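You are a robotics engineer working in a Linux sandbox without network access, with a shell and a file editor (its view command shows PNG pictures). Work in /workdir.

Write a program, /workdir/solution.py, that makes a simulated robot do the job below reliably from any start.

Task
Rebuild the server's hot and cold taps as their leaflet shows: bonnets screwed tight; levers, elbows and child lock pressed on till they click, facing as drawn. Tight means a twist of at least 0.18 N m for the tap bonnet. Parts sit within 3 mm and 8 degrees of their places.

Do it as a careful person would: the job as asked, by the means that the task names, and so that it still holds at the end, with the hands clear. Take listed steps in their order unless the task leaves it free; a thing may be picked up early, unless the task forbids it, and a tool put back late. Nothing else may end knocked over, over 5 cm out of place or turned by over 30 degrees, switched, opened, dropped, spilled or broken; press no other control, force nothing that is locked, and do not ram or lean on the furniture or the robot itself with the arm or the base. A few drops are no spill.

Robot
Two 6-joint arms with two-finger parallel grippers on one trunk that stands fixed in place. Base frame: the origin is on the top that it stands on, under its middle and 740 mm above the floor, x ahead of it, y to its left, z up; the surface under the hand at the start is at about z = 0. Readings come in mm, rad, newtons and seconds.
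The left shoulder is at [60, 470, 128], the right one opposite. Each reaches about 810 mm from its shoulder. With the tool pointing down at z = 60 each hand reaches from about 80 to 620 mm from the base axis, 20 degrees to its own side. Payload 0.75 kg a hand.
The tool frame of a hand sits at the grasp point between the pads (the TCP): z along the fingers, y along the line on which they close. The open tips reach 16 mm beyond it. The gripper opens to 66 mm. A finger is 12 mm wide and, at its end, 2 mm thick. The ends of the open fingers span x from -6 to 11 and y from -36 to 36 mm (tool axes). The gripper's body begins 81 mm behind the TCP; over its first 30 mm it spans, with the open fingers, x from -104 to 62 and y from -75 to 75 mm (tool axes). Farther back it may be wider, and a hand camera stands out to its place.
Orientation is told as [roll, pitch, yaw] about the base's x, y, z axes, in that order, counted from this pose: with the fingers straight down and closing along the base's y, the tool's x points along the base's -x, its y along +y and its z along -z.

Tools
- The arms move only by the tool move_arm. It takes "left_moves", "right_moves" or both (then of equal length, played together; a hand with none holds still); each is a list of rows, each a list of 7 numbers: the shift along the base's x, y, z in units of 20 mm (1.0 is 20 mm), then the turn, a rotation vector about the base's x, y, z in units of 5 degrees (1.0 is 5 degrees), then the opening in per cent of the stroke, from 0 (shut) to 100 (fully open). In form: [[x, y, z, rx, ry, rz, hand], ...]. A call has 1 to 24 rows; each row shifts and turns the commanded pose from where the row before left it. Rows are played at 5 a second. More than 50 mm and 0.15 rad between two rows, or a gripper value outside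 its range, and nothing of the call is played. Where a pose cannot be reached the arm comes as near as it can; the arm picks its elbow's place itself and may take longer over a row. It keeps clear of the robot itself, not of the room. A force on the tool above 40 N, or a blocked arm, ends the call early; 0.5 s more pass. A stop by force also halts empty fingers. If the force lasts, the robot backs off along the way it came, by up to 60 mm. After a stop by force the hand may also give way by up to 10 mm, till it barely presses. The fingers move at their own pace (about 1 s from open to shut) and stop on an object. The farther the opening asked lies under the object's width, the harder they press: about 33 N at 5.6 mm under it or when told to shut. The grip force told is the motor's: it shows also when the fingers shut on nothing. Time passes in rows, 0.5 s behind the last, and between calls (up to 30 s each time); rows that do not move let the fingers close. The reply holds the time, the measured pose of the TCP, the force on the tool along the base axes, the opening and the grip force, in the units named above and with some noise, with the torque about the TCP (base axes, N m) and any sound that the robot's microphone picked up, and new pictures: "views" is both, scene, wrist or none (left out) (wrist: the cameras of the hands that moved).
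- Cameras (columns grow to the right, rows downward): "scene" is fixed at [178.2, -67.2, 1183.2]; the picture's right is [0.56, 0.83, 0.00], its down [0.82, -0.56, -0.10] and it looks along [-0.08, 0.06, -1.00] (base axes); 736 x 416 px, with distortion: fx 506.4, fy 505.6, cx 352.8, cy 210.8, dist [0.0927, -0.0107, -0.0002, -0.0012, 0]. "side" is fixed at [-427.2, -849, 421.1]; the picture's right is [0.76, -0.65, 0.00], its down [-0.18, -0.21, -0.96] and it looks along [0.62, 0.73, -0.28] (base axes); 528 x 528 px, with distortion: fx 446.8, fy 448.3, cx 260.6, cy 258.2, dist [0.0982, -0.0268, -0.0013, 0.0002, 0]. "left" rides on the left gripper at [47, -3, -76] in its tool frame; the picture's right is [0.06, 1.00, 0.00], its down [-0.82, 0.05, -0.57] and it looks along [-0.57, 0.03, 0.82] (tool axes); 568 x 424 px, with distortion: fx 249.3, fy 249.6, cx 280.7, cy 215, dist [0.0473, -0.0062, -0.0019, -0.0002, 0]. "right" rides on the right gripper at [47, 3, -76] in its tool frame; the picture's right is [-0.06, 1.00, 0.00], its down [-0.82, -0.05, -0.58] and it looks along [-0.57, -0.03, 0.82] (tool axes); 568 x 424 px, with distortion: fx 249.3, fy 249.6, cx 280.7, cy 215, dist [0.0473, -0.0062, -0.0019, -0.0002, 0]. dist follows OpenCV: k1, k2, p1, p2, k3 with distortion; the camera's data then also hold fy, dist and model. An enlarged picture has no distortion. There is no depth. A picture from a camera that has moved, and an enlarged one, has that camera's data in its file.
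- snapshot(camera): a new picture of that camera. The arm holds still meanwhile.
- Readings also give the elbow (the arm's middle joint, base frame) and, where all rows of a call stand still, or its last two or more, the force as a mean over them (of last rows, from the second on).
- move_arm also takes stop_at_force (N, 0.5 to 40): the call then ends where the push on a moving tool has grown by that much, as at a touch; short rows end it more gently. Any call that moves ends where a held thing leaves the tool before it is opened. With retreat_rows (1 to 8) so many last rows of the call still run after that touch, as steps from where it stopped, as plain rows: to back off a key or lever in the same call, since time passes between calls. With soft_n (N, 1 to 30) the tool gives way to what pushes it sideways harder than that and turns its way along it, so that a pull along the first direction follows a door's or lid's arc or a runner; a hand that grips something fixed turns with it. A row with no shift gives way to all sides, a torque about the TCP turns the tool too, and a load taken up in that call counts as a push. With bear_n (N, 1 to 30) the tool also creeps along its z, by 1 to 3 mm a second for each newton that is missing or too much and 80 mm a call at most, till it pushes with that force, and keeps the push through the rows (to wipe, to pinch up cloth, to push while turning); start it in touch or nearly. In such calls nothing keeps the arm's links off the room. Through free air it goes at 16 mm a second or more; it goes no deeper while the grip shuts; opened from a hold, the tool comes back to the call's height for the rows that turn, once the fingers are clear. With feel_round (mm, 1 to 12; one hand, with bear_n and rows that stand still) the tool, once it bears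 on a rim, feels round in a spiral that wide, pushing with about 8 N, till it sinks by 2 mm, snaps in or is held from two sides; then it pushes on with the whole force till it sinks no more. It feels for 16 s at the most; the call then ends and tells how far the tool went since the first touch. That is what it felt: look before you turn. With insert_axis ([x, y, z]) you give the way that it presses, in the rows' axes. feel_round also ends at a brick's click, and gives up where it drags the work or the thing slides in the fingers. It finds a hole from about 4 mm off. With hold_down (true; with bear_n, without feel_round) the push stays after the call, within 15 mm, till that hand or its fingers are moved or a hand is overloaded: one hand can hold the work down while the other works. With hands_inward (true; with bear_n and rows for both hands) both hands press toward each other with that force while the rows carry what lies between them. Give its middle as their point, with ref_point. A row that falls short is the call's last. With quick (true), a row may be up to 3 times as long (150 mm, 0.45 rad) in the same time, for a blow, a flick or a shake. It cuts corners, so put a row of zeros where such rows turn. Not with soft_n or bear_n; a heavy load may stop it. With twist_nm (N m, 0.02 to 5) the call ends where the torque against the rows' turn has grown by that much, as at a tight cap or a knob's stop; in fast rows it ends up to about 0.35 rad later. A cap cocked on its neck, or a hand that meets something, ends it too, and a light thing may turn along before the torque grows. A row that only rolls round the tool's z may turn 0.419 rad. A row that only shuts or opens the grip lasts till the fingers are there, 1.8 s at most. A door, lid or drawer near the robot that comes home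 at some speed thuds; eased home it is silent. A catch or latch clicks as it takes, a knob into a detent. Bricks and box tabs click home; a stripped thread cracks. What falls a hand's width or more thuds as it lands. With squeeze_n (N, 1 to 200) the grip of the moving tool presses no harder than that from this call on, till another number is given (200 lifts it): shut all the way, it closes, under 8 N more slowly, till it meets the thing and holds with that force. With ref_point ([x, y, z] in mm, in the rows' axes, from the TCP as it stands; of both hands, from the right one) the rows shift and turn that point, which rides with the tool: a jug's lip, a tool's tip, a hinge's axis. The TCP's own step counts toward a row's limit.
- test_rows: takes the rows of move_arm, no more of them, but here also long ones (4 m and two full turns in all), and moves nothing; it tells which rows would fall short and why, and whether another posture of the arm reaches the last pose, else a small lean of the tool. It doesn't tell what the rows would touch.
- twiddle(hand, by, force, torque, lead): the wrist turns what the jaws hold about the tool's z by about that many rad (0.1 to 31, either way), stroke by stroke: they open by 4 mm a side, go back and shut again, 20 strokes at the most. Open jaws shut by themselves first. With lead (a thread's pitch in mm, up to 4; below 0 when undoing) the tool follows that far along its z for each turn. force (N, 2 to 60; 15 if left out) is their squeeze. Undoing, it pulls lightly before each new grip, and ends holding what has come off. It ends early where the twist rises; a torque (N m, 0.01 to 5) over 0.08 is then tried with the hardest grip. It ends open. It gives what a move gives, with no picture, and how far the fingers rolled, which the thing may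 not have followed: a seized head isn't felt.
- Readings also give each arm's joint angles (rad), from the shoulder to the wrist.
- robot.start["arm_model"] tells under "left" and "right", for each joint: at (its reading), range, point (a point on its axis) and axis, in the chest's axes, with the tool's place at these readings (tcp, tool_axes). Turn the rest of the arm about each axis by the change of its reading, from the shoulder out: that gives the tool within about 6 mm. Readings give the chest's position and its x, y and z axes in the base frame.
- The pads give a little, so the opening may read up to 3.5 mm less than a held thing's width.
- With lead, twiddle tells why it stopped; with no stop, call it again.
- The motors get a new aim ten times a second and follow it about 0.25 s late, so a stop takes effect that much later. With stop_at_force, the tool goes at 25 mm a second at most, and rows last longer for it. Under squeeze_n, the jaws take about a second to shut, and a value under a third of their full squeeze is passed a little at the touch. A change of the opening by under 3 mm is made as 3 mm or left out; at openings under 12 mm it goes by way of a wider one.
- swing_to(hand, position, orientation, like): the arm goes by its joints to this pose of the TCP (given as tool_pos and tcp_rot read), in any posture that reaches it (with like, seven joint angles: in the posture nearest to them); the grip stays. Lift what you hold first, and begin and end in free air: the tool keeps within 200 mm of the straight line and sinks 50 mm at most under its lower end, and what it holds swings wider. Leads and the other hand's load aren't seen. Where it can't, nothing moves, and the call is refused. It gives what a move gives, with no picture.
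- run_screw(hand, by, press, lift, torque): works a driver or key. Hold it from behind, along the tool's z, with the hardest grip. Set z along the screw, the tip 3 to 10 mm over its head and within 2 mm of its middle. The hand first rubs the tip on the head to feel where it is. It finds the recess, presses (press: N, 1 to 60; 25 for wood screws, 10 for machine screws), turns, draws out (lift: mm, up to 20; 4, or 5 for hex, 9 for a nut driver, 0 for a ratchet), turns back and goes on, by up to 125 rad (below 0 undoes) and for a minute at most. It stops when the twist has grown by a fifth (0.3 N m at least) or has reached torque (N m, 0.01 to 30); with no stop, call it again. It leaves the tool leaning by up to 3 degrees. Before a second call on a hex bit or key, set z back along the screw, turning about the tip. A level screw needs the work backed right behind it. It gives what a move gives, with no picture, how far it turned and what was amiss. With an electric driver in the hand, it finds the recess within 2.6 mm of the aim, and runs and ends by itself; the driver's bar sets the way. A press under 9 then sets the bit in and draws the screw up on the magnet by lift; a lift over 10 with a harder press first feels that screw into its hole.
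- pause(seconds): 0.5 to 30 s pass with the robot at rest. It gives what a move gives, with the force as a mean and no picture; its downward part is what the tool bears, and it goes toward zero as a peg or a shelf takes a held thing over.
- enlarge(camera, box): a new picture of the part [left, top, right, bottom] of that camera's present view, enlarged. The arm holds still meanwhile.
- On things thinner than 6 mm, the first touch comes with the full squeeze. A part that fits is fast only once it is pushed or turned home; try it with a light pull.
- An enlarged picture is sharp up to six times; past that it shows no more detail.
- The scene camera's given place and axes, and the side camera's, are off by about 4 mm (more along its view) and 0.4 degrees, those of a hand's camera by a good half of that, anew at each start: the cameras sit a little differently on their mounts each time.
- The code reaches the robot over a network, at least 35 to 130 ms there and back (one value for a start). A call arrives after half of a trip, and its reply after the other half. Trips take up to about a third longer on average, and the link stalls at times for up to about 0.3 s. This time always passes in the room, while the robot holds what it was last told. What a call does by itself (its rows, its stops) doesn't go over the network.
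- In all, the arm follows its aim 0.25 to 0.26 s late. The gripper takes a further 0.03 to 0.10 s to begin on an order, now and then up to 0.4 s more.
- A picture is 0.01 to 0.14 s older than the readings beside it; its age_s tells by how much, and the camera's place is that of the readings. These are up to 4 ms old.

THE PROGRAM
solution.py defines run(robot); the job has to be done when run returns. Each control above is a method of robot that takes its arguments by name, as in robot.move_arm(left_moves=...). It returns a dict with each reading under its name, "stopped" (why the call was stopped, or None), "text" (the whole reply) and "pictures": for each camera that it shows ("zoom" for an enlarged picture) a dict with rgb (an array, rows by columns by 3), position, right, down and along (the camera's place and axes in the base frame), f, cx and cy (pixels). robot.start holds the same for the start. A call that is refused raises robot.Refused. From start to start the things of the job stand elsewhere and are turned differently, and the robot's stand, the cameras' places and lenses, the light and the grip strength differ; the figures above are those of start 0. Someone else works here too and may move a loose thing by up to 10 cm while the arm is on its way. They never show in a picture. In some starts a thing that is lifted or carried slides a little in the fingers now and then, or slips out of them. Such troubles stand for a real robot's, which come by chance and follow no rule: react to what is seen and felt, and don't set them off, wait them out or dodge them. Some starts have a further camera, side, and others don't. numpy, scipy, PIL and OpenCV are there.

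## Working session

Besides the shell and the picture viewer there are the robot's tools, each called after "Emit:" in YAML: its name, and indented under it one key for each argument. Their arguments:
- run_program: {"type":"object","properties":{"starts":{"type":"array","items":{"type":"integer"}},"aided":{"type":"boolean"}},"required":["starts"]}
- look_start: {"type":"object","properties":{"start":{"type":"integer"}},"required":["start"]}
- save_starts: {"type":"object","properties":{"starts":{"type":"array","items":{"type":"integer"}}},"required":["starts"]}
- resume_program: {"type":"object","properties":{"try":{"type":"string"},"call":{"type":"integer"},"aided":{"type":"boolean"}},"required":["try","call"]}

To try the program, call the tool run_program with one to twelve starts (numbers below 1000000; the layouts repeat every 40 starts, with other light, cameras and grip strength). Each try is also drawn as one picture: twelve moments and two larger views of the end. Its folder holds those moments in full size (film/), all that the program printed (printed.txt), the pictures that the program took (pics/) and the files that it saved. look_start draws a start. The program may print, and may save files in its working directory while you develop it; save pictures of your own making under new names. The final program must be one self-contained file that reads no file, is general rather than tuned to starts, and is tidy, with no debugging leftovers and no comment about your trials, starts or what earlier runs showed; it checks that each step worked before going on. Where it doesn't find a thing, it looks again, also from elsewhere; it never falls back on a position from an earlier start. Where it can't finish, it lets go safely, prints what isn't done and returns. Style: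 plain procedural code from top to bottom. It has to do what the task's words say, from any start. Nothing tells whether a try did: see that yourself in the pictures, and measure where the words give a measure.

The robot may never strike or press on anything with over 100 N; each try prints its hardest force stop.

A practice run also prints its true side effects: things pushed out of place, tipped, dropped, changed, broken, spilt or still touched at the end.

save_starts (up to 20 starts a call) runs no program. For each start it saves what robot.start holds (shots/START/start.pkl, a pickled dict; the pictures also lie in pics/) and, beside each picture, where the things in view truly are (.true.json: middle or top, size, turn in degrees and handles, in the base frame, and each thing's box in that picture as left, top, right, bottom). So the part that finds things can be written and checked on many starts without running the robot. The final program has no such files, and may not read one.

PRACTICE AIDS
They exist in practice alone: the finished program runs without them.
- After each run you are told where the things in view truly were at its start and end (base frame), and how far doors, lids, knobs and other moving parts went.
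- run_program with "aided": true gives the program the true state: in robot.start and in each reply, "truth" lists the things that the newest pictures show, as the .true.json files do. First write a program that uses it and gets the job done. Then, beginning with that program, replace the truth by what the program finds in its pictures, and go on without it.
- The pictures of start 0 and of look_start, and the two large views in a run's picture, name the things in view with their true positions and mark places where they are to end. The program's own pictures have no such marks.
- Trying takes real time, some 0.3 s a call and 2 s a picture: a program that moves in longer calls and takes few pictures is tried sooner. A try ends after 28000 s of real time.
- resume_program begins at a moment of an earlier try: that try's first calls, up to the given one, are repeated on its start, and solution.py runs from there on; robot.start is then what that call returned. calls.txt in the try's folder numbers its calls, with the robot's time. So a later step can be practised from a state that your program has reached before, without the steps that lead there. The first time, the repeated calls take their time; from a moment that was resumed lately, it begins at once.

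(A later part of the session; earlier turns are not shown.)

```bash
cd /workdir && cat src/a_geometry.py src/b_models.py src/c_vision.py
```

```text
"""Rebuilds the server's hot and cold taps as their leaflet shows.

Things are located by fitting their outlines to the edges in pictures. The tap unit itself
serves to calibrate both arms. Lengths are in mm; a pose is a 4 x 4 matrix in the base frame.
"""
from types import SimpleNamespace as Record

import cv2
import numpy as np
from scipy.optimize import least_squares
from scipy.spatial.transform import Rotation

inv = np.linalg.inv
norm = np.linalg.norm


# ---------------------------------------------------------------------------------- geometry

def unit(v):
    v = np.asarray(v, float)
    return v / np.maximum(norm(v, axis=-1, keepdims=True), 1e-12)


def pose_of(axes, place):
    pose = np.zeros(np.shape(axes)[:-2] + (4, 4))
    pose[..., :3, :3], pose[..., :3, 3], pose[..., 3, 3] = axes, place, 1
    return pose


def frame(place=(0, 0, 0), degrees=(0, 0, 0)):
    """The pose at a place, turned by a rotation vector in degrees."""
    return pose_of(Rotation.from_rotvec(np.radians(degrees)).as_matrix(), place)


def motion(six):
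    """The pose for a shift and a rotation vector in rad."""
    return pose_of(Rotation.from_rotvec(six[..., 3:]).as_matrix(), six[..., :3])


def six_of(pose):
    turn = Rotation.from_matrix(pose[..., :3, :3]).as_rotvec()
    return np.concatenate([pose[..., :3, 3], turn], -1)


def apply(pose, points):
    return np.asarray(points, float) @ pose[:3, :3].T + pose[:3, 3]


def lifted(pose, height):
    return frame((0, 0, height)) @ pose


def angle_between(a, b):
    return np.degrees(np.arccos(np.clip(np.sum(unit(a) * unit(b), -1), -1, 1)))


def heading(v):
    return np.degrees(np.arctan2(v[1], v[0]))


# ------------------------------------------------------------------------------------ shapes
# A shape is a list of pieces: turned bodies, boxes and drawn lines.

def turned(profile, rings=(), bore=(), at=np.eye(4)):
    """A body about z. Profile, visible rings and bore are lists of (height, radius)."""
    profile = np.array(profile, float)
    low, high, radius = profile[0, 0], profile[-1, 0], profile[:, 1].max()
    return Record(form="turned", at=at, profile=profile, rings=rings, bore=np.array(bore, float),
                  middle=np.array([0, 0, (low + high) / 2]),
                  half=np.array([radius, radius, (high - low) / 2]))


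def box(half, at, rounding=0.0):
    return Record(form="box", at=at, middle=np.zeros(3), half=np.array(half, float),
                  rounding=rounding)


def drawn(points):
    return Record(form="drawn", at=np.eye(4), points=np.array(points, float))


def placed(shape, pose):
    return [Record(**{**vars(piece), "at": pose @ piece.at}) for piece in shape]


def encloses(piece, points, skin=0.15):
    p = apply(inv(piece.at), points)
    if piece.form == "box":
        return distance_to(piece, points) < -skin
    z, r = p[..., 2], np.hypot(p[..., 0], p[..., 1])
    wall = np.minimum(np.interp(z - skin, *piece.profile.T), np.interp(z + skin, *piece.profile.T))
    inside = (np.abs(z - piece.middle[2]) < piece.half[2] - skin) & (r < wall - skin)
    return inside & (r > np.interp(z, *piece.bore.T) + skin) if len(piece.bore) else inside


def distance_to(piece, points):
    """Signed distance to a box, or to the cylinder round a turned body."""
    p = np.abs(apply(inv(piece.at), points) - piece.middle)
    if piece.form == "box":
        d = p - (piece.half - piece.rounding)
        return norm(np.maximum(d, 0), axis=-1) + np.minimum(d.max(-1), 0) - piece.rounding
    side, end = np.hypot(p[..., 0], p[..., 1]) - piece.half[0], p[..., 2] - piece.half[2]
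    outside = np.hypot(np.maximum(side, 0), np.maximum(end, 0))
    return outside + np.minimum(np.maximum(side, end), 0)


def along_line(a, b, step):
    count = max(1, int(norm(b - a) / step))
    share = (np.arange(count) + 0.5)[:, None] / count
    return a + (b - a) * share, np.tile(unit(b - a), (count, 1))


def edges_of(piece, eye, step):
    """Points and directions along the edges that a piece shows to an eye."""
    eye = apply(inv(piece.at), eye)
    found = [(np.zeros((0, 3)), np.zeros((0, 3)))]
    if piece.form == "drawn":
        found += [along_line(a, b, step) for a, b in zip(piece.points, piece.points[1:])]
    elif piece.form == "turned":
        for z, r in piece.rings:
            a = np.linspace(0, 2 * np.pi, max(10, int(2 * np.pi * r / step)), endpoint=False)
            c, s = np.cos(a), np.sin(a)
            found.append((np.c_[r * c, r * s, z + 0 * a], np.c_[-s, c, 0 * a]))
        for (z0, r0), (z1, r1) in zip(piece.profile, piece.profile[1:]):
            cosine = (r0 + (r1 - r0) * (eye[2] - z0) / (z1 - z0)) / max(norm(eye[:2]), 1e-6)
            if z1 - z0 > 1.2 and abs(cosine) < 1:
                for a in np.arctan2(eye[1], eye[0]) + np.arccos(cosine) * np.array([1, -1]):
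                    out = np.array([np.cos(a), np.sin(a), 0])
                    found.append(along_line(out * r0 + [0, 0, z0], out * r1 + [0, 0, z1], step))
    else:
        core = np.diag(piece.half - piece.rounding)
        for i in range(3):
            for a, b in ((1, 1), (1, -1), (-1, 1), (-1, -1)):
                u, v = a * core[(i + 1) % 3], b * core[(i + 2) % 3]
                out = unit(np.cross(core[i], u + v - eye))
                out *= np.sign(out @ (unit(u) + unit(v)))
                if piece.rounding == 0 or min(out @ u, out @ v) >= 0:
                    middle = u + v + piece.rounding * out
                    found.append(along_line(middle - core[i], middle + core[i], step))
    points, directions = (np.vstack(x) for x in zip(*found))
    return apply(piece.at, points), directions @ piece.at[:3, :3].T


def hidden_by(shape, points, eye):
    rays = unit(eye - points)
    hidden = np.zeros(len(points), bool)
    for piece in shape:
        if piece.form == "drawn":
            continue
        to_middle = apply(piece.at, piece.middle) - points
        nearest = np.sum(to_middle * rays, 1)
        chord = np.sqrt(np.maximum(piece.half @ piece.half - np.sum(to_middle ** 2, 1)
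                                   + nearest ** 2, 0))
        ask = ~hidden & (chord > 0) & (nearest + chord > 0.4)
        first, last = np.maximum(nearest - chord, 0.4)[ask], (nearest + chord)[ask]
        steps = first[:, None] + (last - first)[:, None] * np.linspace(0, 1, 30) ** 1.5
        samples = points[ask, None] + rays[ask, None] * steps[..., None]
        hidden[ask] = encloses(piece, samples).any(1)
    return hidden


# -------------------------------------------------------------------------------- the things
# The tap unit's frame lies on the top between the taps, with x toward the manifold and y toward
# the hot tap. A part's frame lies in the middle of its underside, turned as when it is fitted.

HOT, COLD = 1, -1
TAP_Y, POST_X, RIM_Z, MANIFOLD_Z = 48.0, 62.0, 82.0, 63.9


def tap_unit():
    shape = [box((19.9, 84.85, 29.95), frame((59.9, 0, 33.95)), 5.5),
             box((64.3, 114.3, 2), frame((28.3, 0, 2)), 0.5)]
    for side in (HOT, COLD):
        y = side * TAP_Y
        label = [(45.7, 3.8), (58, 3.8), (58, 34.2), (45.7, 34.2), (45.7, 3.8)]
        shape += [
            turned([(21.5, 5.84), (34.5, 7.6), (44, 15.17), (62.1, 15.17)],
                   [(21.5, 5.84), (44, 15.17)], [(49.9, -1), (50, 10.27)], frame((0, y, 0))),
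            turned([(62.15, 19.12), (65.05, 19.12)], [(62.15, 19.12), (65.05, 19.12)],
                   [(0, 10.27)], frame((0, y, 0))),
            turned([(65.05, 13.82), (81.2, 13.82), (RIM_Z, 13)], [(80.6, 10.27)],
                   [(80.6, 10.27), (RIM_Z, 11.5)], frame((0, y, 0))),
            turned([(MANIFOLD_Z, 5.08), (74.3, 5.08)], [(MANIFOLD_Z, 5.08)], (),
                   frame((POST_X, y, 0))),
            turned([(13, 7.6), (40, 7.6)], [(40, 7.6)], (), frame((0, y, 50.75), (0, 90, 0))),
            drawn([(a, side * b, MANIFOLD_Z) for a, b in label])]
        shape += [turned([(4, 4.44), (5, 4.44)], [(5, 4.44)], (), frame((x, side * 104.25, 0)))
                  for x in (-26.35, 82.7)]
    return shape


def lever_shape(with_peg):
    shape = [turned([(0, 11), (18.8, 11)], [(0, 11), (18.8, 11)]),
             box((12, 8.95, 5.25), frame((-21, 0, 5.2)), 1.4),
             box((11.8, 12.9, 5.35), frame((-40.05, 0, 5.15)), 3.6)]
    return shape + [turned([(18.8, 3), (24.8, 3), (25.8, 2)], [(25.8, 2)])] * with_peg


def elbow_shape():
    outlet = frame((0, 0, 20.5), (0, 90, 0))
    return [turned([(0.35, 8.95), (25, 8.95), (28, 5.9)], [(0.35, 8.95), (14, 8.95), (28, 5.9)],
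                   [(14, 6), (14.1, -1)]),
            turned([(7, 6.2), (28.5, 6.2)], [(28.5, 6.2)], (), outlet),
            turned([(19.85, 8.9), (22, 8.9)], [(19.85, 8.9), (22, 8.9)], (), outlet)]


UNIT = tap_unit()
UNIT_MIDDLE = frame((30, 0, 50))

SHAPES = {
    "cup": [turned([(0, 8.4), (1.55, 9.93), (19.5, 9.93), (20, 9.5)],
                   [(1.55, 9.93), (6.15, 9.93), (19.5, 9.93), (20, 4.8), (18.45, 3.26)],
                   [(5.9, -1), (6, 3.26), (18.45, 3.26), (20, 4.8)])],
    "stem": [turned([(0, 3), (14.1, 3)], [(0, 3)]),
             turned([(14.1, 7), (16.7, 7)], [(14.1, 7), (16.7, 7)]),
             turned([(16.7, 3), (50.8, 3), (52, 1.8)], [(52, 1.8)])],
    "spring": [turned([(0.7, 6.5), (15, 6.5)], [(0.7, 6.5), (15, 6.5), (15, 5.05)], [(0, 5.05)])],
    "ring": [turned([(0.5, 18.4), (4.6, 18.4)], [(0.5, 18.4), (4.6, 18.4), (4.5, 14.05), (0.5, 14.05)],
                    [(0, 14.05)])],
    "bonnet": [turned([(0.4, 18.7), (19.5, 18.7), (19.6, 18.5), (22.4, 18.5)],
                      [(0.4, 18.7), (22.3, 18.5), (22.4, 4.05), (0.4, 14.8)],
                      [(19, 14.5), (19.1, 4.05)])],
    "elbow": elbow_shape(),
    "red lever": lever_shape(True),
    "blue lever": lever_shape(False),
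    "lock": [turned([(0.1, 9), (11.6, 9), (13.6, 7)], [(0.1, 9), (11.6, 9), (13.6, 7), (0, 4.3)],
                    [(8.5, 3.3), (8.6, -1)])],
}

# The edge of a finger near its tip as the hand's camera sees it; y counts from the pad.
FINGER_EDGE = np.array([(13.35, 13.05, -9.35), (8.42, 1.65, 15.97), (8.72, 0, 15.06),
                        (-1.09, -0.1, 14.85), (-10.05, 2.43, -9.35)])
# Cuts through a finger: z, least and greatest x, inner and outer y.
FINGER_CUTS = np.array([(15.5, -1.1, 8.6, 0, 2), (-9.35, -10.05, 13.35, 2.4, 13.05),
                        (-35, -22.5, 22, 4.8, 23), (-50, -30, 30, 6, 28), (-78, -22, 22, 8, 28)])


def finger_points(points, width):
    return [(points + [0, width / 2, 0]) * [1, side, 1] for side in (1, -1)]


def hand_balls(width):
    """Balls (x, y, z, radius, margin) in the tool frame that cover the hand."""
    balls = []
    for z in (14.6, 12, 8.5, 4, -2, -9, -18, -30, -45, -64):
        low, high, inner, outer = (np.interp(-z, -FINGER_CUTS[:, 0], c) for c in FINGER_CUTS.T[1:])
        r = (outer - inner) / 2
        for x in np.linspace(low + r, high - r, 3):
            balls += [(x, side * (width / 2 + inner + r), z, r, (15 - z) / 25) for side in (1, -1)]
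    balls += [(x, y, -90, 14, 4) for x in (-12, 12) for y in np.linspace(-64, 64, 8)]
    balls += [(x, y, z, 16, 5) for x, z in ((-92, -110), (-71, -123)) for y in (-8, 8)]
    balls += [(51, 0, -82, 12, 4), (33, 0, -84, 8, 4), (-45, 0, -122, 16, 5), (-8, 0, -115, 28, 5),
              (0, 0, -150, 32, 6), (0, 0, -195, 42, 8)]
    return np.array(balls)


PINCH = np.array([3.7, 0, 14.0])
ALL_ROUND = range(0, 360, 15)


def kind(holds, seat, mouth, let_go, squeeze, **more):
    """holds: (point between the pads, width, turns of the closing line from y) in the part's frame.
    seat, mouth, let_go: its underside's height when home, at the first touch and when released.
    """
    return Record(**{**dict(holds=holds, seat=seat, mouth=mouth, let_go=let_go, squeeze=squeeze,
                            x=0.0, round=True, click=False, soft=False), **more})


LEVER_HOLDS = [((0, 0, 9), 22, (-15, 0, 15, 165, 180, 195))]
KINDS = {
    "cup": kind([((0, 0, 15), 19.8, ALL_ROUND)], 50, RIM_Z, 73, 4, soft=True),
    "stem": kind([((0, 0, 32), 6, ALL_ROUND)], 56, 70, 60, 10),
    "spring": kind([((0, 0, 9.5), 12.6, ALL_ROUND)], 72.7, 108, 90, 8),
    "ring": kind([((0, 0, 2.5), 36.8, ALL_ROUND)], 65, RIM_Z, 72, 2, soft=True),
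    "bonnet": kind([((0, 0, 12), 37, ALL_ROUND)], 70, 88, 78, 12),
    "elbow": kind([((0, 0, 15), 18, (0, 180)), ((9.9, 0, 20.35), 37.8, (90, 270))],
                  MANIFOLD_Z, 76, 68, 15, x=POST_X, round=False, click=True),
    "red lever": kind(LEVER_HOLDS, 95, 108.2, 100, 15, round=False, click=True),
    "blue lever": kind(LEVER_HOLDS, 95, 108.2, 100, 15, round=False, click=True),
    "lock": kind([((0, 0, 6.5), 18, ALL_ROUND)], 114, 121, 117, 12, click=True),
}


# ---------------------------------------------------------------------------------- pictures

def camera_pose(picture):
    u, _, v = np.linalg.svd(np.array([picture["right"], picture["down"], picture["along"]]).T)
    return pose_of(u @ v, picture["position"])


def make_view(picture, pose=None):
    """An undistorted picture in Lab colours, with its camera and a mask of what to ignore."""
    rgb, f = picture["rgb"], picture["f"]
    centre = np.array([picture["cx"], picture["cy"]])
    if "dist" in picture:
        given = np.array([[f, 0, centre[0]], [0, picture.get("fy", f), centre[1]], [0, 0, 1]])
        square = np.array([[f, 0, centre[0]], [0, f, centre[1]], [0, 0, 1]])
        rgb = cv2.undistort(rgb, given, np.array(picture["dist"], float), None, square)
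    smooth = cv2.GaussianBlur(rgb.astype(np.float32) / 255, (0, 0), 0.8)
    return Record(rgb=rgb, lab=cv2.cvtColor(smooth, cv2.COLOR_RGB2Lab), f=f, centre=centre,
                  pose=camera_pose(picture) if pose is None else pose, size=rgb.shape[1::-1],
                  mask=np.zeros(rgb.shape[:2], np.uint8), responses={})


def pixels(view, points):
    p = apply(inv(view.pose), points)
    return p[..., :2] / np.maximum(p[..., 2:], 1.0) * view.f + view.centre


def on_plane(view, pixel, height):
    """Where the ray through a pixel meets a level plane."""
    ray = view.pose[:3, :3] @ np.r_[(np.asarray(pixel) - view.centre) / view.f, 1]
    return view.pose[:3, 3] + ray * (height - view.pose[2, 3]) / min(ray[2], -1e-3)


def in_sight(view, points):
    u = pixels(view, points)
    seen = (u > 3).all(1) & (u < np.array(view.size) - 4).all(1)
    seen[seen] = view.mask[u[seen, 1].astype(int), u[seen, 0].astype(int)] == 0
    return seen


def mask_out(view, points, margin):
    """Ignores the convex hull of some points, widened by a margin in pixels."""
    hull = cv2.convexHull(np.clip(pixels(view, points), -9000, 9000).astype(np.int32))
    cv2.fillConvexPoly(view.mask, hull, 1)
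    cv2.polylines(view.mask, [hull], True, 1, 2 * int(np.ceil(margin)) + 1)


def outline(view, shape, pose, step, screens=()):
    """The visible edge points of a shape and their directions, in the shape's frame."""
    eye = apply(inv(pose), view.pose[:3, 3])
    points, directions = (np.vstack(x) for x in zip(*(edges_of(p, eye, step) for p in shape)))
    seen = in_sight(view, apply(pose, points))
    seen[seen] = ~hidden_by(shape + placed(screens, inv(pose)), points[seen], eye)
    return points[seen], directions[seen]


def pixel_normals(view, pose, points, directions):
    u = pixels(view, apply(pose, points))
    t = unit(pixels(view, apply(pose, points + 0.05 * directions)) - u)
    return u, np.c_[-t[:, 1], t[:, 0]]


def nearest_edges(view, u, normals, width):
    """For each pixel the offset along its normal to the likeliest edge, and a weight."""
    pitch = max(0.5, width / 5)
    offsets = np.arange(-16, 17) * pitch
    image = view.lab if pitch < 1.3 else cv2.GaussianBlur(view.lab, (0, 0), 0.6 * pitch)
    profile = 0
    for aside in (-1.5, 0, 1.5):
        start = u + aside * np.c_[normals[:, 1], -normals[:, 0]]
        at = (start[:, None] + offsets[:, None] * normals[:, None]).astype(np.float32)
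        profile += cv2.remap(image, at, None, cv2.INTER_LINEAR, None, cv2.BORDER_REPLICATE) / 3
    slope = norm(profile[:, 2:] - profile[:, :-2], axis=2) / (2 * min(pitch, 1.3))
    before, here, after, offsets = slope[:, :-2], slope[:, 1:-1], slope[:, 2:], offsets[2:-2]
    score = (here >= before) * (here >= after) * np.minimum(here, 12)
    score = score * np.exp(-0.5 * (offsets / (1.5 * width)) ** 2)
    best = np.arange(len(u)), score.argmax(1)
    a, b, c = before[best], here[best], after[best]
    fine = np.clip(0.5 * (a - c) / np.minimum(a - 2 * b + c, -1e-6), -0.5, 0.5)
    return offsets[best[1]] + pitch * fine, (score[best] > 0) * b ** 2 / (b ** 2 + 1.5 ** 2)


def fit(view, shape, pose, about, spread, start=None, widths=(6, 4, 2.5, 1.5, 1, 1), step=1.0,
        screens=()):
    """Moves a shape from its expected pose till its outline lies on the picture's edges.

    The spread (3 x mm, 3 x degrees) tells how well that pose is known, along and round the axes
    of the frame `about`. The quality is the share of the outline that found an edge.
    """
    local = inv(about) @ pose
    shape = placed(shape, local)
    now = about if start is None else start @ inv(local)
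    prior = np.diag(np.r_[spread[:3], np.radians(spread[3:])] ** -2.0)
    for i, width in enumerate(widths):
        if i % 2 == 0 or i == len(widths) - 1:
            points, directions = outline(view, shape, now, step, screens)
        if len(points) < 8:
            return Record(pose=pose, quality=0.0, count=0, covariance=inv(prior))
        u, normals = pixel_normals(view, now, points, directions)
        offset, weight = nearest_edges(view, u, normals, width)
        seen_from = inv(view.pose) @ now
        p = apply(seen_from, points)
        pull = np.c_[normals, -np.sum(normals * p[:, :2], 1) / p[:, 2]] * view.f / p[:, 2:]
        pull = pull @ seen_from[:3, :3]
        jacobian = np.c_[pull, np.cross(points, pull)]
        so_far, x = six_of(inv(about) @ now), np.zeros(6)
        for scale in (width, width, width / 2, width / 2, width / 2):
            w = weight / (1 + ((offset - jacobian @ x) / scale) ** 2) ** 2 / (2 * width ** 2)
            information = jacobian.T @ (jacobian * w[:, None]) + prior
            x = np.linalg.solve(information, jacobian.T @ (w * offset) - prior @ so_far)
        now = now @ motion(x)
    quality = float(np.mean(weight * np.exp(-0.5 * (offset - jacobian @ x) ** 2)))
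    return Record(pose=now @ local, quality=quality, count=len(points),
                  covariance=inv(information))


def edge_responses(view, shrink):
    """How much each pixel of the shrunk picture looks like an edge, for eight directions."""
    if shrink not in view.responses:
        image = cv2.resize(view.lab, None, fx=1 / shrink, fy=1 / shrink,
                           interpolation=cv2.INTER_AREA)
        gx, gy = cv2.Sobel(image, -1, 1, 0) / 8, cv2.Sobel(image, -1, 0, 1) / 8
        xx, xy, yy = (gx * gx).sum(2), (gx * gy).sum(2), (gy * gy).sum(2)
        layers = []
        for a in np.arange(8) * np.pi / 8:
            c, s = float(np.cos(a)), float(np.sin(a))
            energy = np.maximum(c * c * xx + 2 * c * s * xy + s * s * yy, 0)
            r = (energy / (xx + yy + 1e-6)) ** 4 * energy / (energy + 9)
            layers.append(cv2.GaussianBlur(r, (0, 0), 0.9) - 0.7 * cv2.GaussianBlur(r, (0, 0), 5))
        view.responses[shrink] = np.array(layers)
    return view.responses[shrink]


def best_shift(view, shape, pose, reach, shrink, step, screens=()):
    """Slides an outline over the picture by up to `reach` pixels: best score and its shift."""
    points, directions = outline(view, shape, pose, step, screens)
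    if len(points) < 8:
        return 0.0, np.zeros(2)
    u, normals = pixel_normals(view, pose, points, directions)
    n = int(reach / shrink) + 1
    padded = np.pad(edge_responses(view, shrink), ((0, 0), (n, n + 1), (n, n + 1)))
    layer = np.round(np.arctan2(normals[:, 1], normals[:, 0]) / np.pi * 8).astype(int) % 8
    corner = np.round((u + 0.5) / shrink - 0.5).astype(int)
    score = sum(padded[k, y:y + 2 * n + 1, x:x + 2 * n + 1] for k, (x, y) in zip(layer, corner))
    y, x = np.unravel_index(score.argmax(), score.shape)
    return float(score.max()) / len(points), shrink * np.array([x - n, y - n], float)


def swung(view, pose, point, shift):
    """A pose turned about the camera so that a point of it moves by some pixels."""
    eye = view.pose[:3, 3]
    ray = view.pose[:3, :3] @ np.r_[(pixels(view, point) + shift - view.centre) / view.f, 1]
    turn = np.degrees(np.cross(unit(point - eye), unit(ray)))
    return frame(eye, turn) @ frame(-eye) @ pose


def slid(view, pose, point, shift):
    """A pose shifted level so that a point of it moves by some pixels."""
    return frame(on_plane(view, pixels(view, point) + shift, point[2]) - point) @ pose
```

```bash
cd /workdir && cat src/d_arms.py src/e_room.py src/f_calibration.py
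```

```text
# -------------------------------------------------------------------------------------- arms
# Joint angles q are the true ones, counted alike for both arms; a reading is q - offsets.

HANDS = ("left", "right")
FINGERS_DOWN = np.diag([-1.0, 1.0, -1.0])
LOWEST = np.array([-2.4, -1.6, 0.3, -2.3, 0.3, -2.9])
HIGHEST = np.array([2.4, 1.17, 2.85, 2.3, 2.12, 2.9])
FRICTION = np.array([2.2, 17.0, 7.5, 2.5, 3.3, 2.5]) / 1000
STROKE = 66.0


def read_pose(reply, hand):
    axes = Rotation.from_euler("xyz", reply[hand + "_tcp_rot"]).as_matrix() @ FINGERS_DOWN
    return pose_of(axes, reply[hand + "_tool_pos"])


def arm_links(arm, q):
    """The tool's pose, the elbow and the wrist for one or many sets of joint angles."""
    swing, rise = q[..., 0], q[..., 1] + arm.bend
    elbow = arm.shoulder + arm.upper * np.stack(
        [np.cos(swing) * np.sin(rise), np.sin(swing) * np.sin(rise), np.cos(rise)], -1)
    forearm = Rotation.from_euler("ZY", np.stack([swing, q[..., 1] + q[..., 2] - np.pi / 2], -1))
    wrist = elbow + arm.fore * forearm.apply([1, 0, 0])
    axes = (forearm * Rotation.from_euler("XYX", q[..., 3:])).as_matrix()
    axes = axes[..., [2, 1, 0]] * [-1, 1, 1]
    return pose_of(axes, wrist + arm.tool * axes[..., 2]), elbow, wrist


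def tool_pose(arm, q):
    return arm_links(arm, q)[0]


def joints_for(arm, pose):
    """Joint angles for one or many poses; too far a pose gets the arm stretched straight."""
    wrist = pose[..., :3, 3] - arm.tool * pose[..., :3, 2] - arm.shoulder
    far = norm(wrist, axis=-1)
    upper, fore = arm.upper, arm.fore
    at_shoulder = np.arccos(np.clip((far ** 2 + upper ** 2 - fore ** 2) / (2 * far * upper), -1, 1))
    at_elbow = np.arccos(np.clip((upper ** 2 + fore ** 2 - far ** 2) / (2 * upper * fore), -1, 1))
    swing = np.arctan2(wrist[..., 1], wrist[..., 0])
    shoulder = np.arccos(wrist[..., 2] / far) - at_shoulder - arm.bend
    elbow = np.pi - at_elbow + arm.bend
    forearm = Rotation.from_euler("ZY", np.stack([swing, shoulder + elbow - np.pi / 2], -1))
    hand = Rotation.from_matrix((pose[..., :3, :3] * [-1, 1, 1])[..., [2, 1, 0]])
    return np.concatenate([np.stack([swing, shoulder, elbow], -1),
                           (forearm.inv() * hand).as_euler("XYX")], -1)


def in_range(arm, q):
    q = q - arm.offsets
    return ((q > LOWEST) & (q < HIGHEST)).all(-1)


def make_arm(start, hand):
    model = start["arm_model"][hand]
    shoulder, elbow, wrist = np.array(model["point"])[[1, 3, 5]]
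    upper = elbow - shoulder
    out = np.cross(model["axis"][1], [0, 0, 1])
    picture = start["pictures"][hand]
    read = read_pose(start, hand)
    arm = Record(hand=hand, side=np.sign(shoulder[1]),
                 shoulder=shoulder + np.round(start["chest position"]), upper=norm(upper),
                 bend=np.arctan2(upper @ out, upper[2]) - model["at"][1],
                 fore=norm(wrist - elbow), tool=norm(model["tcp"] - wrist),
                 offsets=np.zeros(6), given_mount=inv(read) @ camera_pose(picture),
                 lens=make_view(picture), order=read, order_known=True, opening=STROKE,
                 lag=np.c_[np.zeros(6), FRICTION],
                 lag_doubt=np.array([np.diag([1e-4, (0.3 * f) ** 2]) for f in FRICTION]))
    arm.mount = arm.given_mount
    return arm


def take_readings(job, reply):
    job.reply = reply
    for arm in job.arms:
        arm.q = joints_for(arm, read_pose(reply, arm.hand)) + arm.offsets
        arm.pose = tool_pose(arm, arm.q)
        arm.width = reply[arm.hand + "_width"]
    return reply


def sag(arm, q):
    """By how much the joints' orders must lie beyond them to carry the arm's weight."""
    pose, elbow, wrist = arm_links(arm, q)
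    out = [norm(p[..., :2] - arm.shoulder[:2], axis=-1) for p in (elbow, wrist, pose[..., :3, 3])]
    extra = np.zeros(np.shape(q))
    extra[..., 1] = 0.012 - 2.1e-5 * out[0] - 2.3e-5 * out[1] - 1.3e-5 * out[2]
    extra[..., 2] = -0.010
    return extra


def orders_for(arm, path):
    """Joint orders that lead along a path although each joint sticks within a band of friction."""
    orders = []
    order, rest = joints_for(arm, arm.order), arm.q.copy()
    sense = np.zeros(6)
    for q, extra in zip(path, sag(arm, np.array(path))):
        moves = np.abs(q - rest) > 2.5e-4
        sense = np.where(moves, np.sign(q - rest), sense)
        rest = np.where(moves, q, rest)
        wanted = q - arm.offsets + extra + arm.lag[:, 0] + sense * arm.lag[:, 1]
        order = np.where(sense != 0, wanted, order)
        orders.append(order)
    return np.array(orders), sense


def learn_lag(arm, before, sense):
    """Kalman update of each joint's lag (middle and half width) after a free move."""
    moved = arm.q - before
    lag = joints_for(arm, arm.order) - (arm.q - arm.offsets) - sag(arm, arm.q)
    arm.lag_doubt[:, 0, 0] += (0.02 * np.abs(moved).max() + 4e-4) ** 2
    for j in np.flatnonzero(sense):
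        h = np.array([1, sense[j]])
        surprise = lag[j] - h @ arm.lag[j]
        if moved[j] * sense[j] > 5e-4 or surprise * sense[j] > 0 or np.abs(moved).max() > 0.1:
            gain = arm.lag_doubt[j] @ h / (h @ arm.lag_doubt[j] @ h + (0.1 * FRICTION[j]) ** 2)
            arm.lag[j] += gain * surprise
            arm.lag_doubt[j] -= np.outer(gain, h @ arm.lag_doubt[j])
    arm.lag[:, 1] = np.clip(arm.lag[:, 1], 0.4 * FRICTION, 2 * FRICTION)


def play(job, arm, poses, **options):
    """Orders a run of poses, one a row. Tells whether it was played to its end."""
    rows, last = [], arm.order
    for pose in poses:
        shift = pose[:3, 3] - last[:3, 3]
        turn = Rotation.from_matrix(pose[:3, :3] @ last[:3, :3].T).as_rotvec()
        count = int(max(norm(shift) / 48, norm(turn) / 0.145)) + 1
        row = np.r_[shift / 20 / count, np.degrees(turn) / 5 / count, arm.opening / STROKE * 100]
        rows += [[float(x) for x in row]] * count
        last = pose
    for first in range(0, len(rows), 24):
        reply = job.robot.move_arm(**{arm.hand + "_moves": rows[first:first + 24]}, **options)
        take_readings(job, reply)
        if "commanded pose is now the measured one" in reply["text"]:
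            arm.order = read_pose(reply, arm.hand)
            return False
        if reply["stopped"] or "out of reach" in reply["text"]:
            guess_order(arm)
            return False
    arm.order = last
    return True


def resting_order(arm):
    return tool_pose(arm, arm.q - arm.offsets + sag(arm, arm.q) + arm.lag[:, 0])


def guess_order(arm):
    """After a call that moved the ordered pose by itself, it is known only roughly."""
    arm.order, arm.order_known = resting_order(arm), False


def renew_order(job, arm):
    """In free air, sets the ordered pose anew."""
    order = resting_order(arm)
    angles = Rotation.from_matrix(order[:3, :3] @ FINGERS_DOWN).as_euler("xyz")
    try:
        take_readings(job, job.robot.swing_to(
            hand=arm.hand, position=order[:3, 3].tolist(), orientation=angles.tolist(),
            like=job.reply[arm.hand + "_joint angles"]))
        arm.order, arm.order_known = order, True
    except job.robot.Refused:
        pass


def follow(job, arm, path, free=True, **options):
    """Moves through a list of joint angles, one a row."""
    before = arm.q
    orders, sense = orders_for(arm, path)
    done = play(job, arm, tool_pose(arm, orders), **options)
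    if done and free:
        learn_lag(arm, before, sense)
    return done


def straight(start, goal, step, degrees=7.0):
    """Poses along the straight line, without its start."""
    shift = goal[:3, 3] - start[:3, 3]
    turn = Rotation.from_matrix(goal[:3, :3] @ start[:3, :3].T).as_rotvec()
    count = int(max(norm(shift) / step, np.degrees(norm(turn)) / degrees)) + 1
    share = np.arange(1, count + 1)[:, None] / count
    return pose_of(Rotation.from_rotvec(turn * share).as_matrix() @ start[:3, :3],
                   start[:3, 3] + shift * share)


def glide(job, arm, goal, step=15.0, **options):
    """Moves the tool straight to a pose."""
    return follow(job, arm, joints_for(arm, straight(arm.pose, goal, step)), **options)


def set_grip(job, arm, opening, **options):
    arm.opening = float(np.clip(opening, 0, STROKE))
    return play(job, arm, [arm.order], **options)


def hand_view(job, arm, points=None, most=4.0):
    """A picture from the hand's camera, enlarged as far as still shows some points."""
    lens = arm.lens
    lens.pose = arm.pose @ arm.mount
    u = np.array([(0, 0), lens.size]) if points is None else pixels(lens, points)
    view = make_view(take_picture(job, arm.hand, lens, u, most), lens.pose)
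    for cuts in (FINGER_CUTS[:2], FINGER_CUTS[1:3], FINGER_CUTS[2:4]):
        corners = np.array([(c[i], c[j], c[0]) for c in cuts for i in (1, 2) for j in (3, 4)])
        for finger in finger_points(corners, arm.width):
            mask_out(view, apply(arm.pose, finger), 2 + view.f / (150 if cuts[0, 0] > 0 else 50))
    return view


def take_picture(job, camera, lens, u, most):
    """The part of a camera's view that holds the pixels u."""
    size = np.array(lens.size, float)
    low, high = np.clip(u.min(0), 0, size), np.clip(u.max(0), 0, size)
    share = max(((high - low) / size).max(), 1 / most)
    if share > 0.9:
        return job.robot.snapshot(camera=camera)["pictures"][camera]
    corner = np.clip((low + high - share * size) / 2, 0, size - share * size)
    window = [int(round(x)) for x in np.r_[corner, corner + share * size]]
    return job.robot.enlarge(camera=camera, box=window)["pictures"]["zoom"]


# ---------------------------------------------------------------------------- keeping clear

def robot_body(job):
    pieces = [turned([(0, 48), (62, 48)]), turned([(62, 38), (105, 38)]),
              turned([(0, 22), (700, 22)], at=frame((0, 0, 95), (0, -20, 0)))]
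    for arm in job.arms:
        foot = frame(arm.shoulder * [1, 1, 0])
        pieces += placed([turned([(0, 103), (22, 103)]), turned([(22, 68), (165, 68)]),
                          box((60, 60, 28), frame((-125, 0, 28)))], foot)
    return pieces


def obstacles(job, without=()):
    """Pieces that the arms keep clear of, each with its margin."""
    found = [(piece, 8.0) for piece in robot_body(job)]
    if job.unit is not None:
        found += [(piece, 0.5) for piece in placed(UNIT, job.unit) if piece.form != "drawn"]
    for thing in job.things:
        if not any(thing is other for other in without):
            found += [(piece, thing.doubt) for piece in placed(SHAPES[thing.kind], thing.pose)]
    return found


def clearance(job, arm, q, width, without=(), load=()):
    """The least room round hand, forearm and load, less the margins, for rows of joint angles."""
    poses, elbow, wrist = arm_links(arm, q)
    balls = np.vstack([hand_balls(width)] + list(load))
    centres = np.einsum("nij,mj->nmi", poses[:, :3, :3], balls[:, :3]) + poses[:, None, :3, 3]
    share = np.linspace(0.15, 1, 6)[:, None]
    centres = np.concatenate([centres, wrist[:, None] + (elbow - wrist)[:, None] * share], 1)
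    radii = np.r_[balls[:, 3] + balls[:, 4], np.full(6, 48.0)]
    room = np.minimum((centres[..., 2] - radii).min(1) - 0.5, 30.0)
    for piece, margin in obstacles(job, without):
        near = norm(centres - apply(piece.at, piece.middle), axis=-1) < norm(piece.half) + radii + 40
        rows, columns = np.nonzero(near)
        gaps = distance_to(piece, centres[rows, columns]) - radii[columns] - margin
        np.minimum.at(room, rows, gaps)
    return room


def load_balls(shape, held):
    """Balls in the tool frame that cover a held part."""
    return [[*apply(held @ piece.at, piece.middle), norm(piece.half), 2] for piece in shape]


def joint_line(arm, a, b, step=40.0, angle=0.125):
    """Rows that lead from one set of joint angles to another."""
    poses = tool_pose(arm, np.linspace(a, b, 9))
    length = norm(np.diff(poses[:, :3, 3], axis=0), axis=1).max() * 8
    turn = norm(six_of(inv(poses[:-1]) @ poses[1:])[:, 3:], axis=1).max() * 8
    return np.linspace(a, b, int(max(length / step, turn / angle)) + 2)[1:]


def raised(arm, q, height):
    """A posture with the tool over its present place, or drawn back, at least at some height."""
    pose = tool_pose(arm, q)
    if pose[2, 3] >= height:
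        return q
    inward = unit((arm.shoulder - pose[:3, 3]) * [1, 1, 0])
    for back in np.arange(0, 200, 5.0):
        higher = joints_for(arm, frame(inward * back + [0, 0, height - pose[2, 3]]) @ pose)
        if higher[2] > min(q[2] - 0.05, 0.5):
            break
    return np.clip(higher, LOWEST + arm.offsets, HIGHEST + arm.offsets)


def drawn_in(arm, swing):
    """The posture in which an arm waits, high and near its shoulder."""
    return np.array([swing, -0.42, 1.8, 0, 1.76, 0])


def travel(job, arm, goal, width=None, load=(), without=()):
    """Goes to some joint angles over whatever stands in the way, and arrives moving down."""
    width = arm.opening if width is None else width
    ends = clearance(job, arm, np.array([arm.q, goal]), width, without, load)
    lowest = max(arm.pose[2, 3], tool_pose(arm, goal)[2, 3]) + 15
    best = None
    for height, inward in [(lowest, 0), (110, 0), (150, 0), (190, 0), (250, 0), (330, 0),
                           (190, 1), (330, 1)]:
        corners = [raised(arm, q, max(height, lowest)) for q in (arm.q, goal)]
        if inward:
            corners[1:1] = [drawn_in(arm, arm.q[0]), drawn_in(arm, goal[0])]
        corners = [arm.q] + corners + [goal]
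        legs = [joint_line(arm, a, b, 12.0) for a, b in zip(corners, corners[1:])]
        rooms = [clearance(job, arm, leg, width, without, load).min() for leg in legs]
        spare = min(rooms[0] - min(ends[0] - 2, 0), rooms[-1] - min(ends[1] - 2, 0),
                    min(rooms[1:-1]) - 14)
        if best is None or spare > best[0]:
            best = spare, corners
        if spare >= 0:
            break
    corners = best[1]
    path = [joint_line(arm, a, b) for a, b in zip(corners[:-2], corners[1:-1])
            if np.abs(a - b).max() > 1e-3]
    arm.opening = width
    return follow(job, arm, np.vstack(path + [joint_line(arm, corners[-2], goal, 20.0)]))


def park(job, arm):
    goal = drawn_in(arm, 0.3 * arm.side)
    if np.abs(arm.q - goal).max() > 0.1:
        travel(job, arm, goal)


def take_turn(job, arm):
    """Only one arm works at a time."""
    for other in job.arms:
        if other is not arm:
            park(job, other)


# ------------------------------------------------------------------------------- calibration

def measure_mount(arm, view):
    """Sets the camera's place on the hand by where it sees the finger tips."""
    view.pose, view.mask = arm.given_mount, np.zeros_like(view.mask)
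    shape = [drawn(points) for points in finger_points(FINGER_EDGE, arm.width)]
    tips = frame((0, 0, 16))
    _, shift = best_shift(view, shape, np.eye(4), view.f / 10, view.f / 249, 1.0)
    found = fit(view, shape, np.eye(4), tips, (5, 5, 5, 0.2, 0.2, 0.2),
                swung(view, np.eye(4), tips[:3, 3], shift), step=0.7)
    if found.quality > 0.6:
        arm.mount = inv(found.pose) @ arm.given_mount
    return found.quality > 0.6


def unit_corners(job):
    return apply(job.unit, [(x, y, z) for x in (-40, 96) for y in (-120, 120) for z in (0, 80)])


def pointing(arm, target, lean, roll, in_tool):
    """The tool leaning away from the shoulder, with a target at some place in its frame."""
    outward = heading(target - arm.shoulder)
    pose = frame(target, (0, 0, outward)) @ frame(degrees=(0, -lean, 0))
    return pose @ frame(degrees=(0, 0, roll)) @ pose_of(FINGERS_DOWN, 0) @ frame(-np.array(in_tool))


def sight_unit(job, arm, first):
    """Where the hand's camera sees the tap unit, with the weights of that measurement."""
    view = hand_view(job, arm, None if first else unit_corners(job))
    about = job.unit @ UNIT_MIDDLE
    trials = []
    for roll in (-6, -3, 0, 3, 6) if first else (0,):
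        pose = about @ frame(degrees=(0, 0, roll)) @ inv(UNIT_MIDDLE)
        score, shift = best_shift(view, UNIT, pose, 70 if first else 30, 2, 3.0)
        trials.append((score, swung(view, pose, about[:3, 3], shift)))
    start = max(trials, key=lambda trial: trial[0])[1]
    found = fit(view, UNIT, start, start @ UNIT_MIDDLE, (20, 20, 20, 5, 5, 5), step=1.5)
    if found.quality < 0.5 or found.count < 200:
        return None
    floor = np.diag(np.r_[[0.4] * 3, np.radians([0.1] * 3)] ** 2)
    return Record(arm=arm, reading=arm.q - arm.offsets,
                  seen=inv(arm.pose) @ found.pose @ UNIT_MIDDLE,
                  weights=inv(np.linalg.cholesky(4 * found.covariance + floor)))


def adjust(job, sightings, rough):
    """Finds the joint offsets and the unit's pose that explain all sightings best."""
    def unpack(x):
        return x[:12].reshape(2, 6), rough @ motion(np.r_[x[12:14], 0, 0, 0, x[14]])

    def misfit(x):
        offsets, pose = unpack(x)
        errors = [x / np.r_[np.radians([1.2, 1.2, 1.2, 3, 3, 3] * 2), 8, 8, 0.01]]
        for s in sightings:
            tool = tool_pose(s.arm, s.reading + offsets[HANDS.index(s.arm.hand)])
            errors.append(s.weights @ six_of(inv(pose @ UNIT_MIDDLE) @ tool @ s.seen))
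        return np.concatenate(errors)

    solved = least_squares(misfit, np.zeros(15), loss="soft_l1", f_scale=2.0, x_scale="jac")
    offsets, job.unit = unpack(solved.x)
    for arm, found in zip(job.arms, offsets):
        arm.offsets = found
    take_readings(job, job.reply)
    return solved.fun[15:].reshape(-1, 6)


def calibrate(job):
    """Each arm looks at the tap unit from several sides."""
    rough, sightings = job.unit, []
    for arm in job.arms:
        take_turn(job, arm)
        count = 0
        for lean, roll, distance in [(20, 0, 135), (5, 40, 120), (35, 0, 110), (5, -40, 120),
                                     (25, 25, 160), (25, -25, 160), (10, 0, 180)]:
            middle = (job.unit @ UNIT_MIDDLE)[:3, 3]
            q = joints_for(arm, np.array([pointing(arm, middle, lean + more, roll, (15, 0, distance))
                                          for more in range(0, 40, 5)]))
            q = q[in_range(arm, q) & (q[:, 2] > 0.55) & (clearance(job, arm, q, STROKE) > 20)]
            if count == 4 or not len(q) or not travel(job, arm, q[0], STROKE):
                continue
            sighting = sight_unit(job, arm, count == 0)
            if sighting:
                sightings.append(sighting)
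                adjust(job, sightings, rough)
                count += 1
        if count < 2:
            return False
    return True
```

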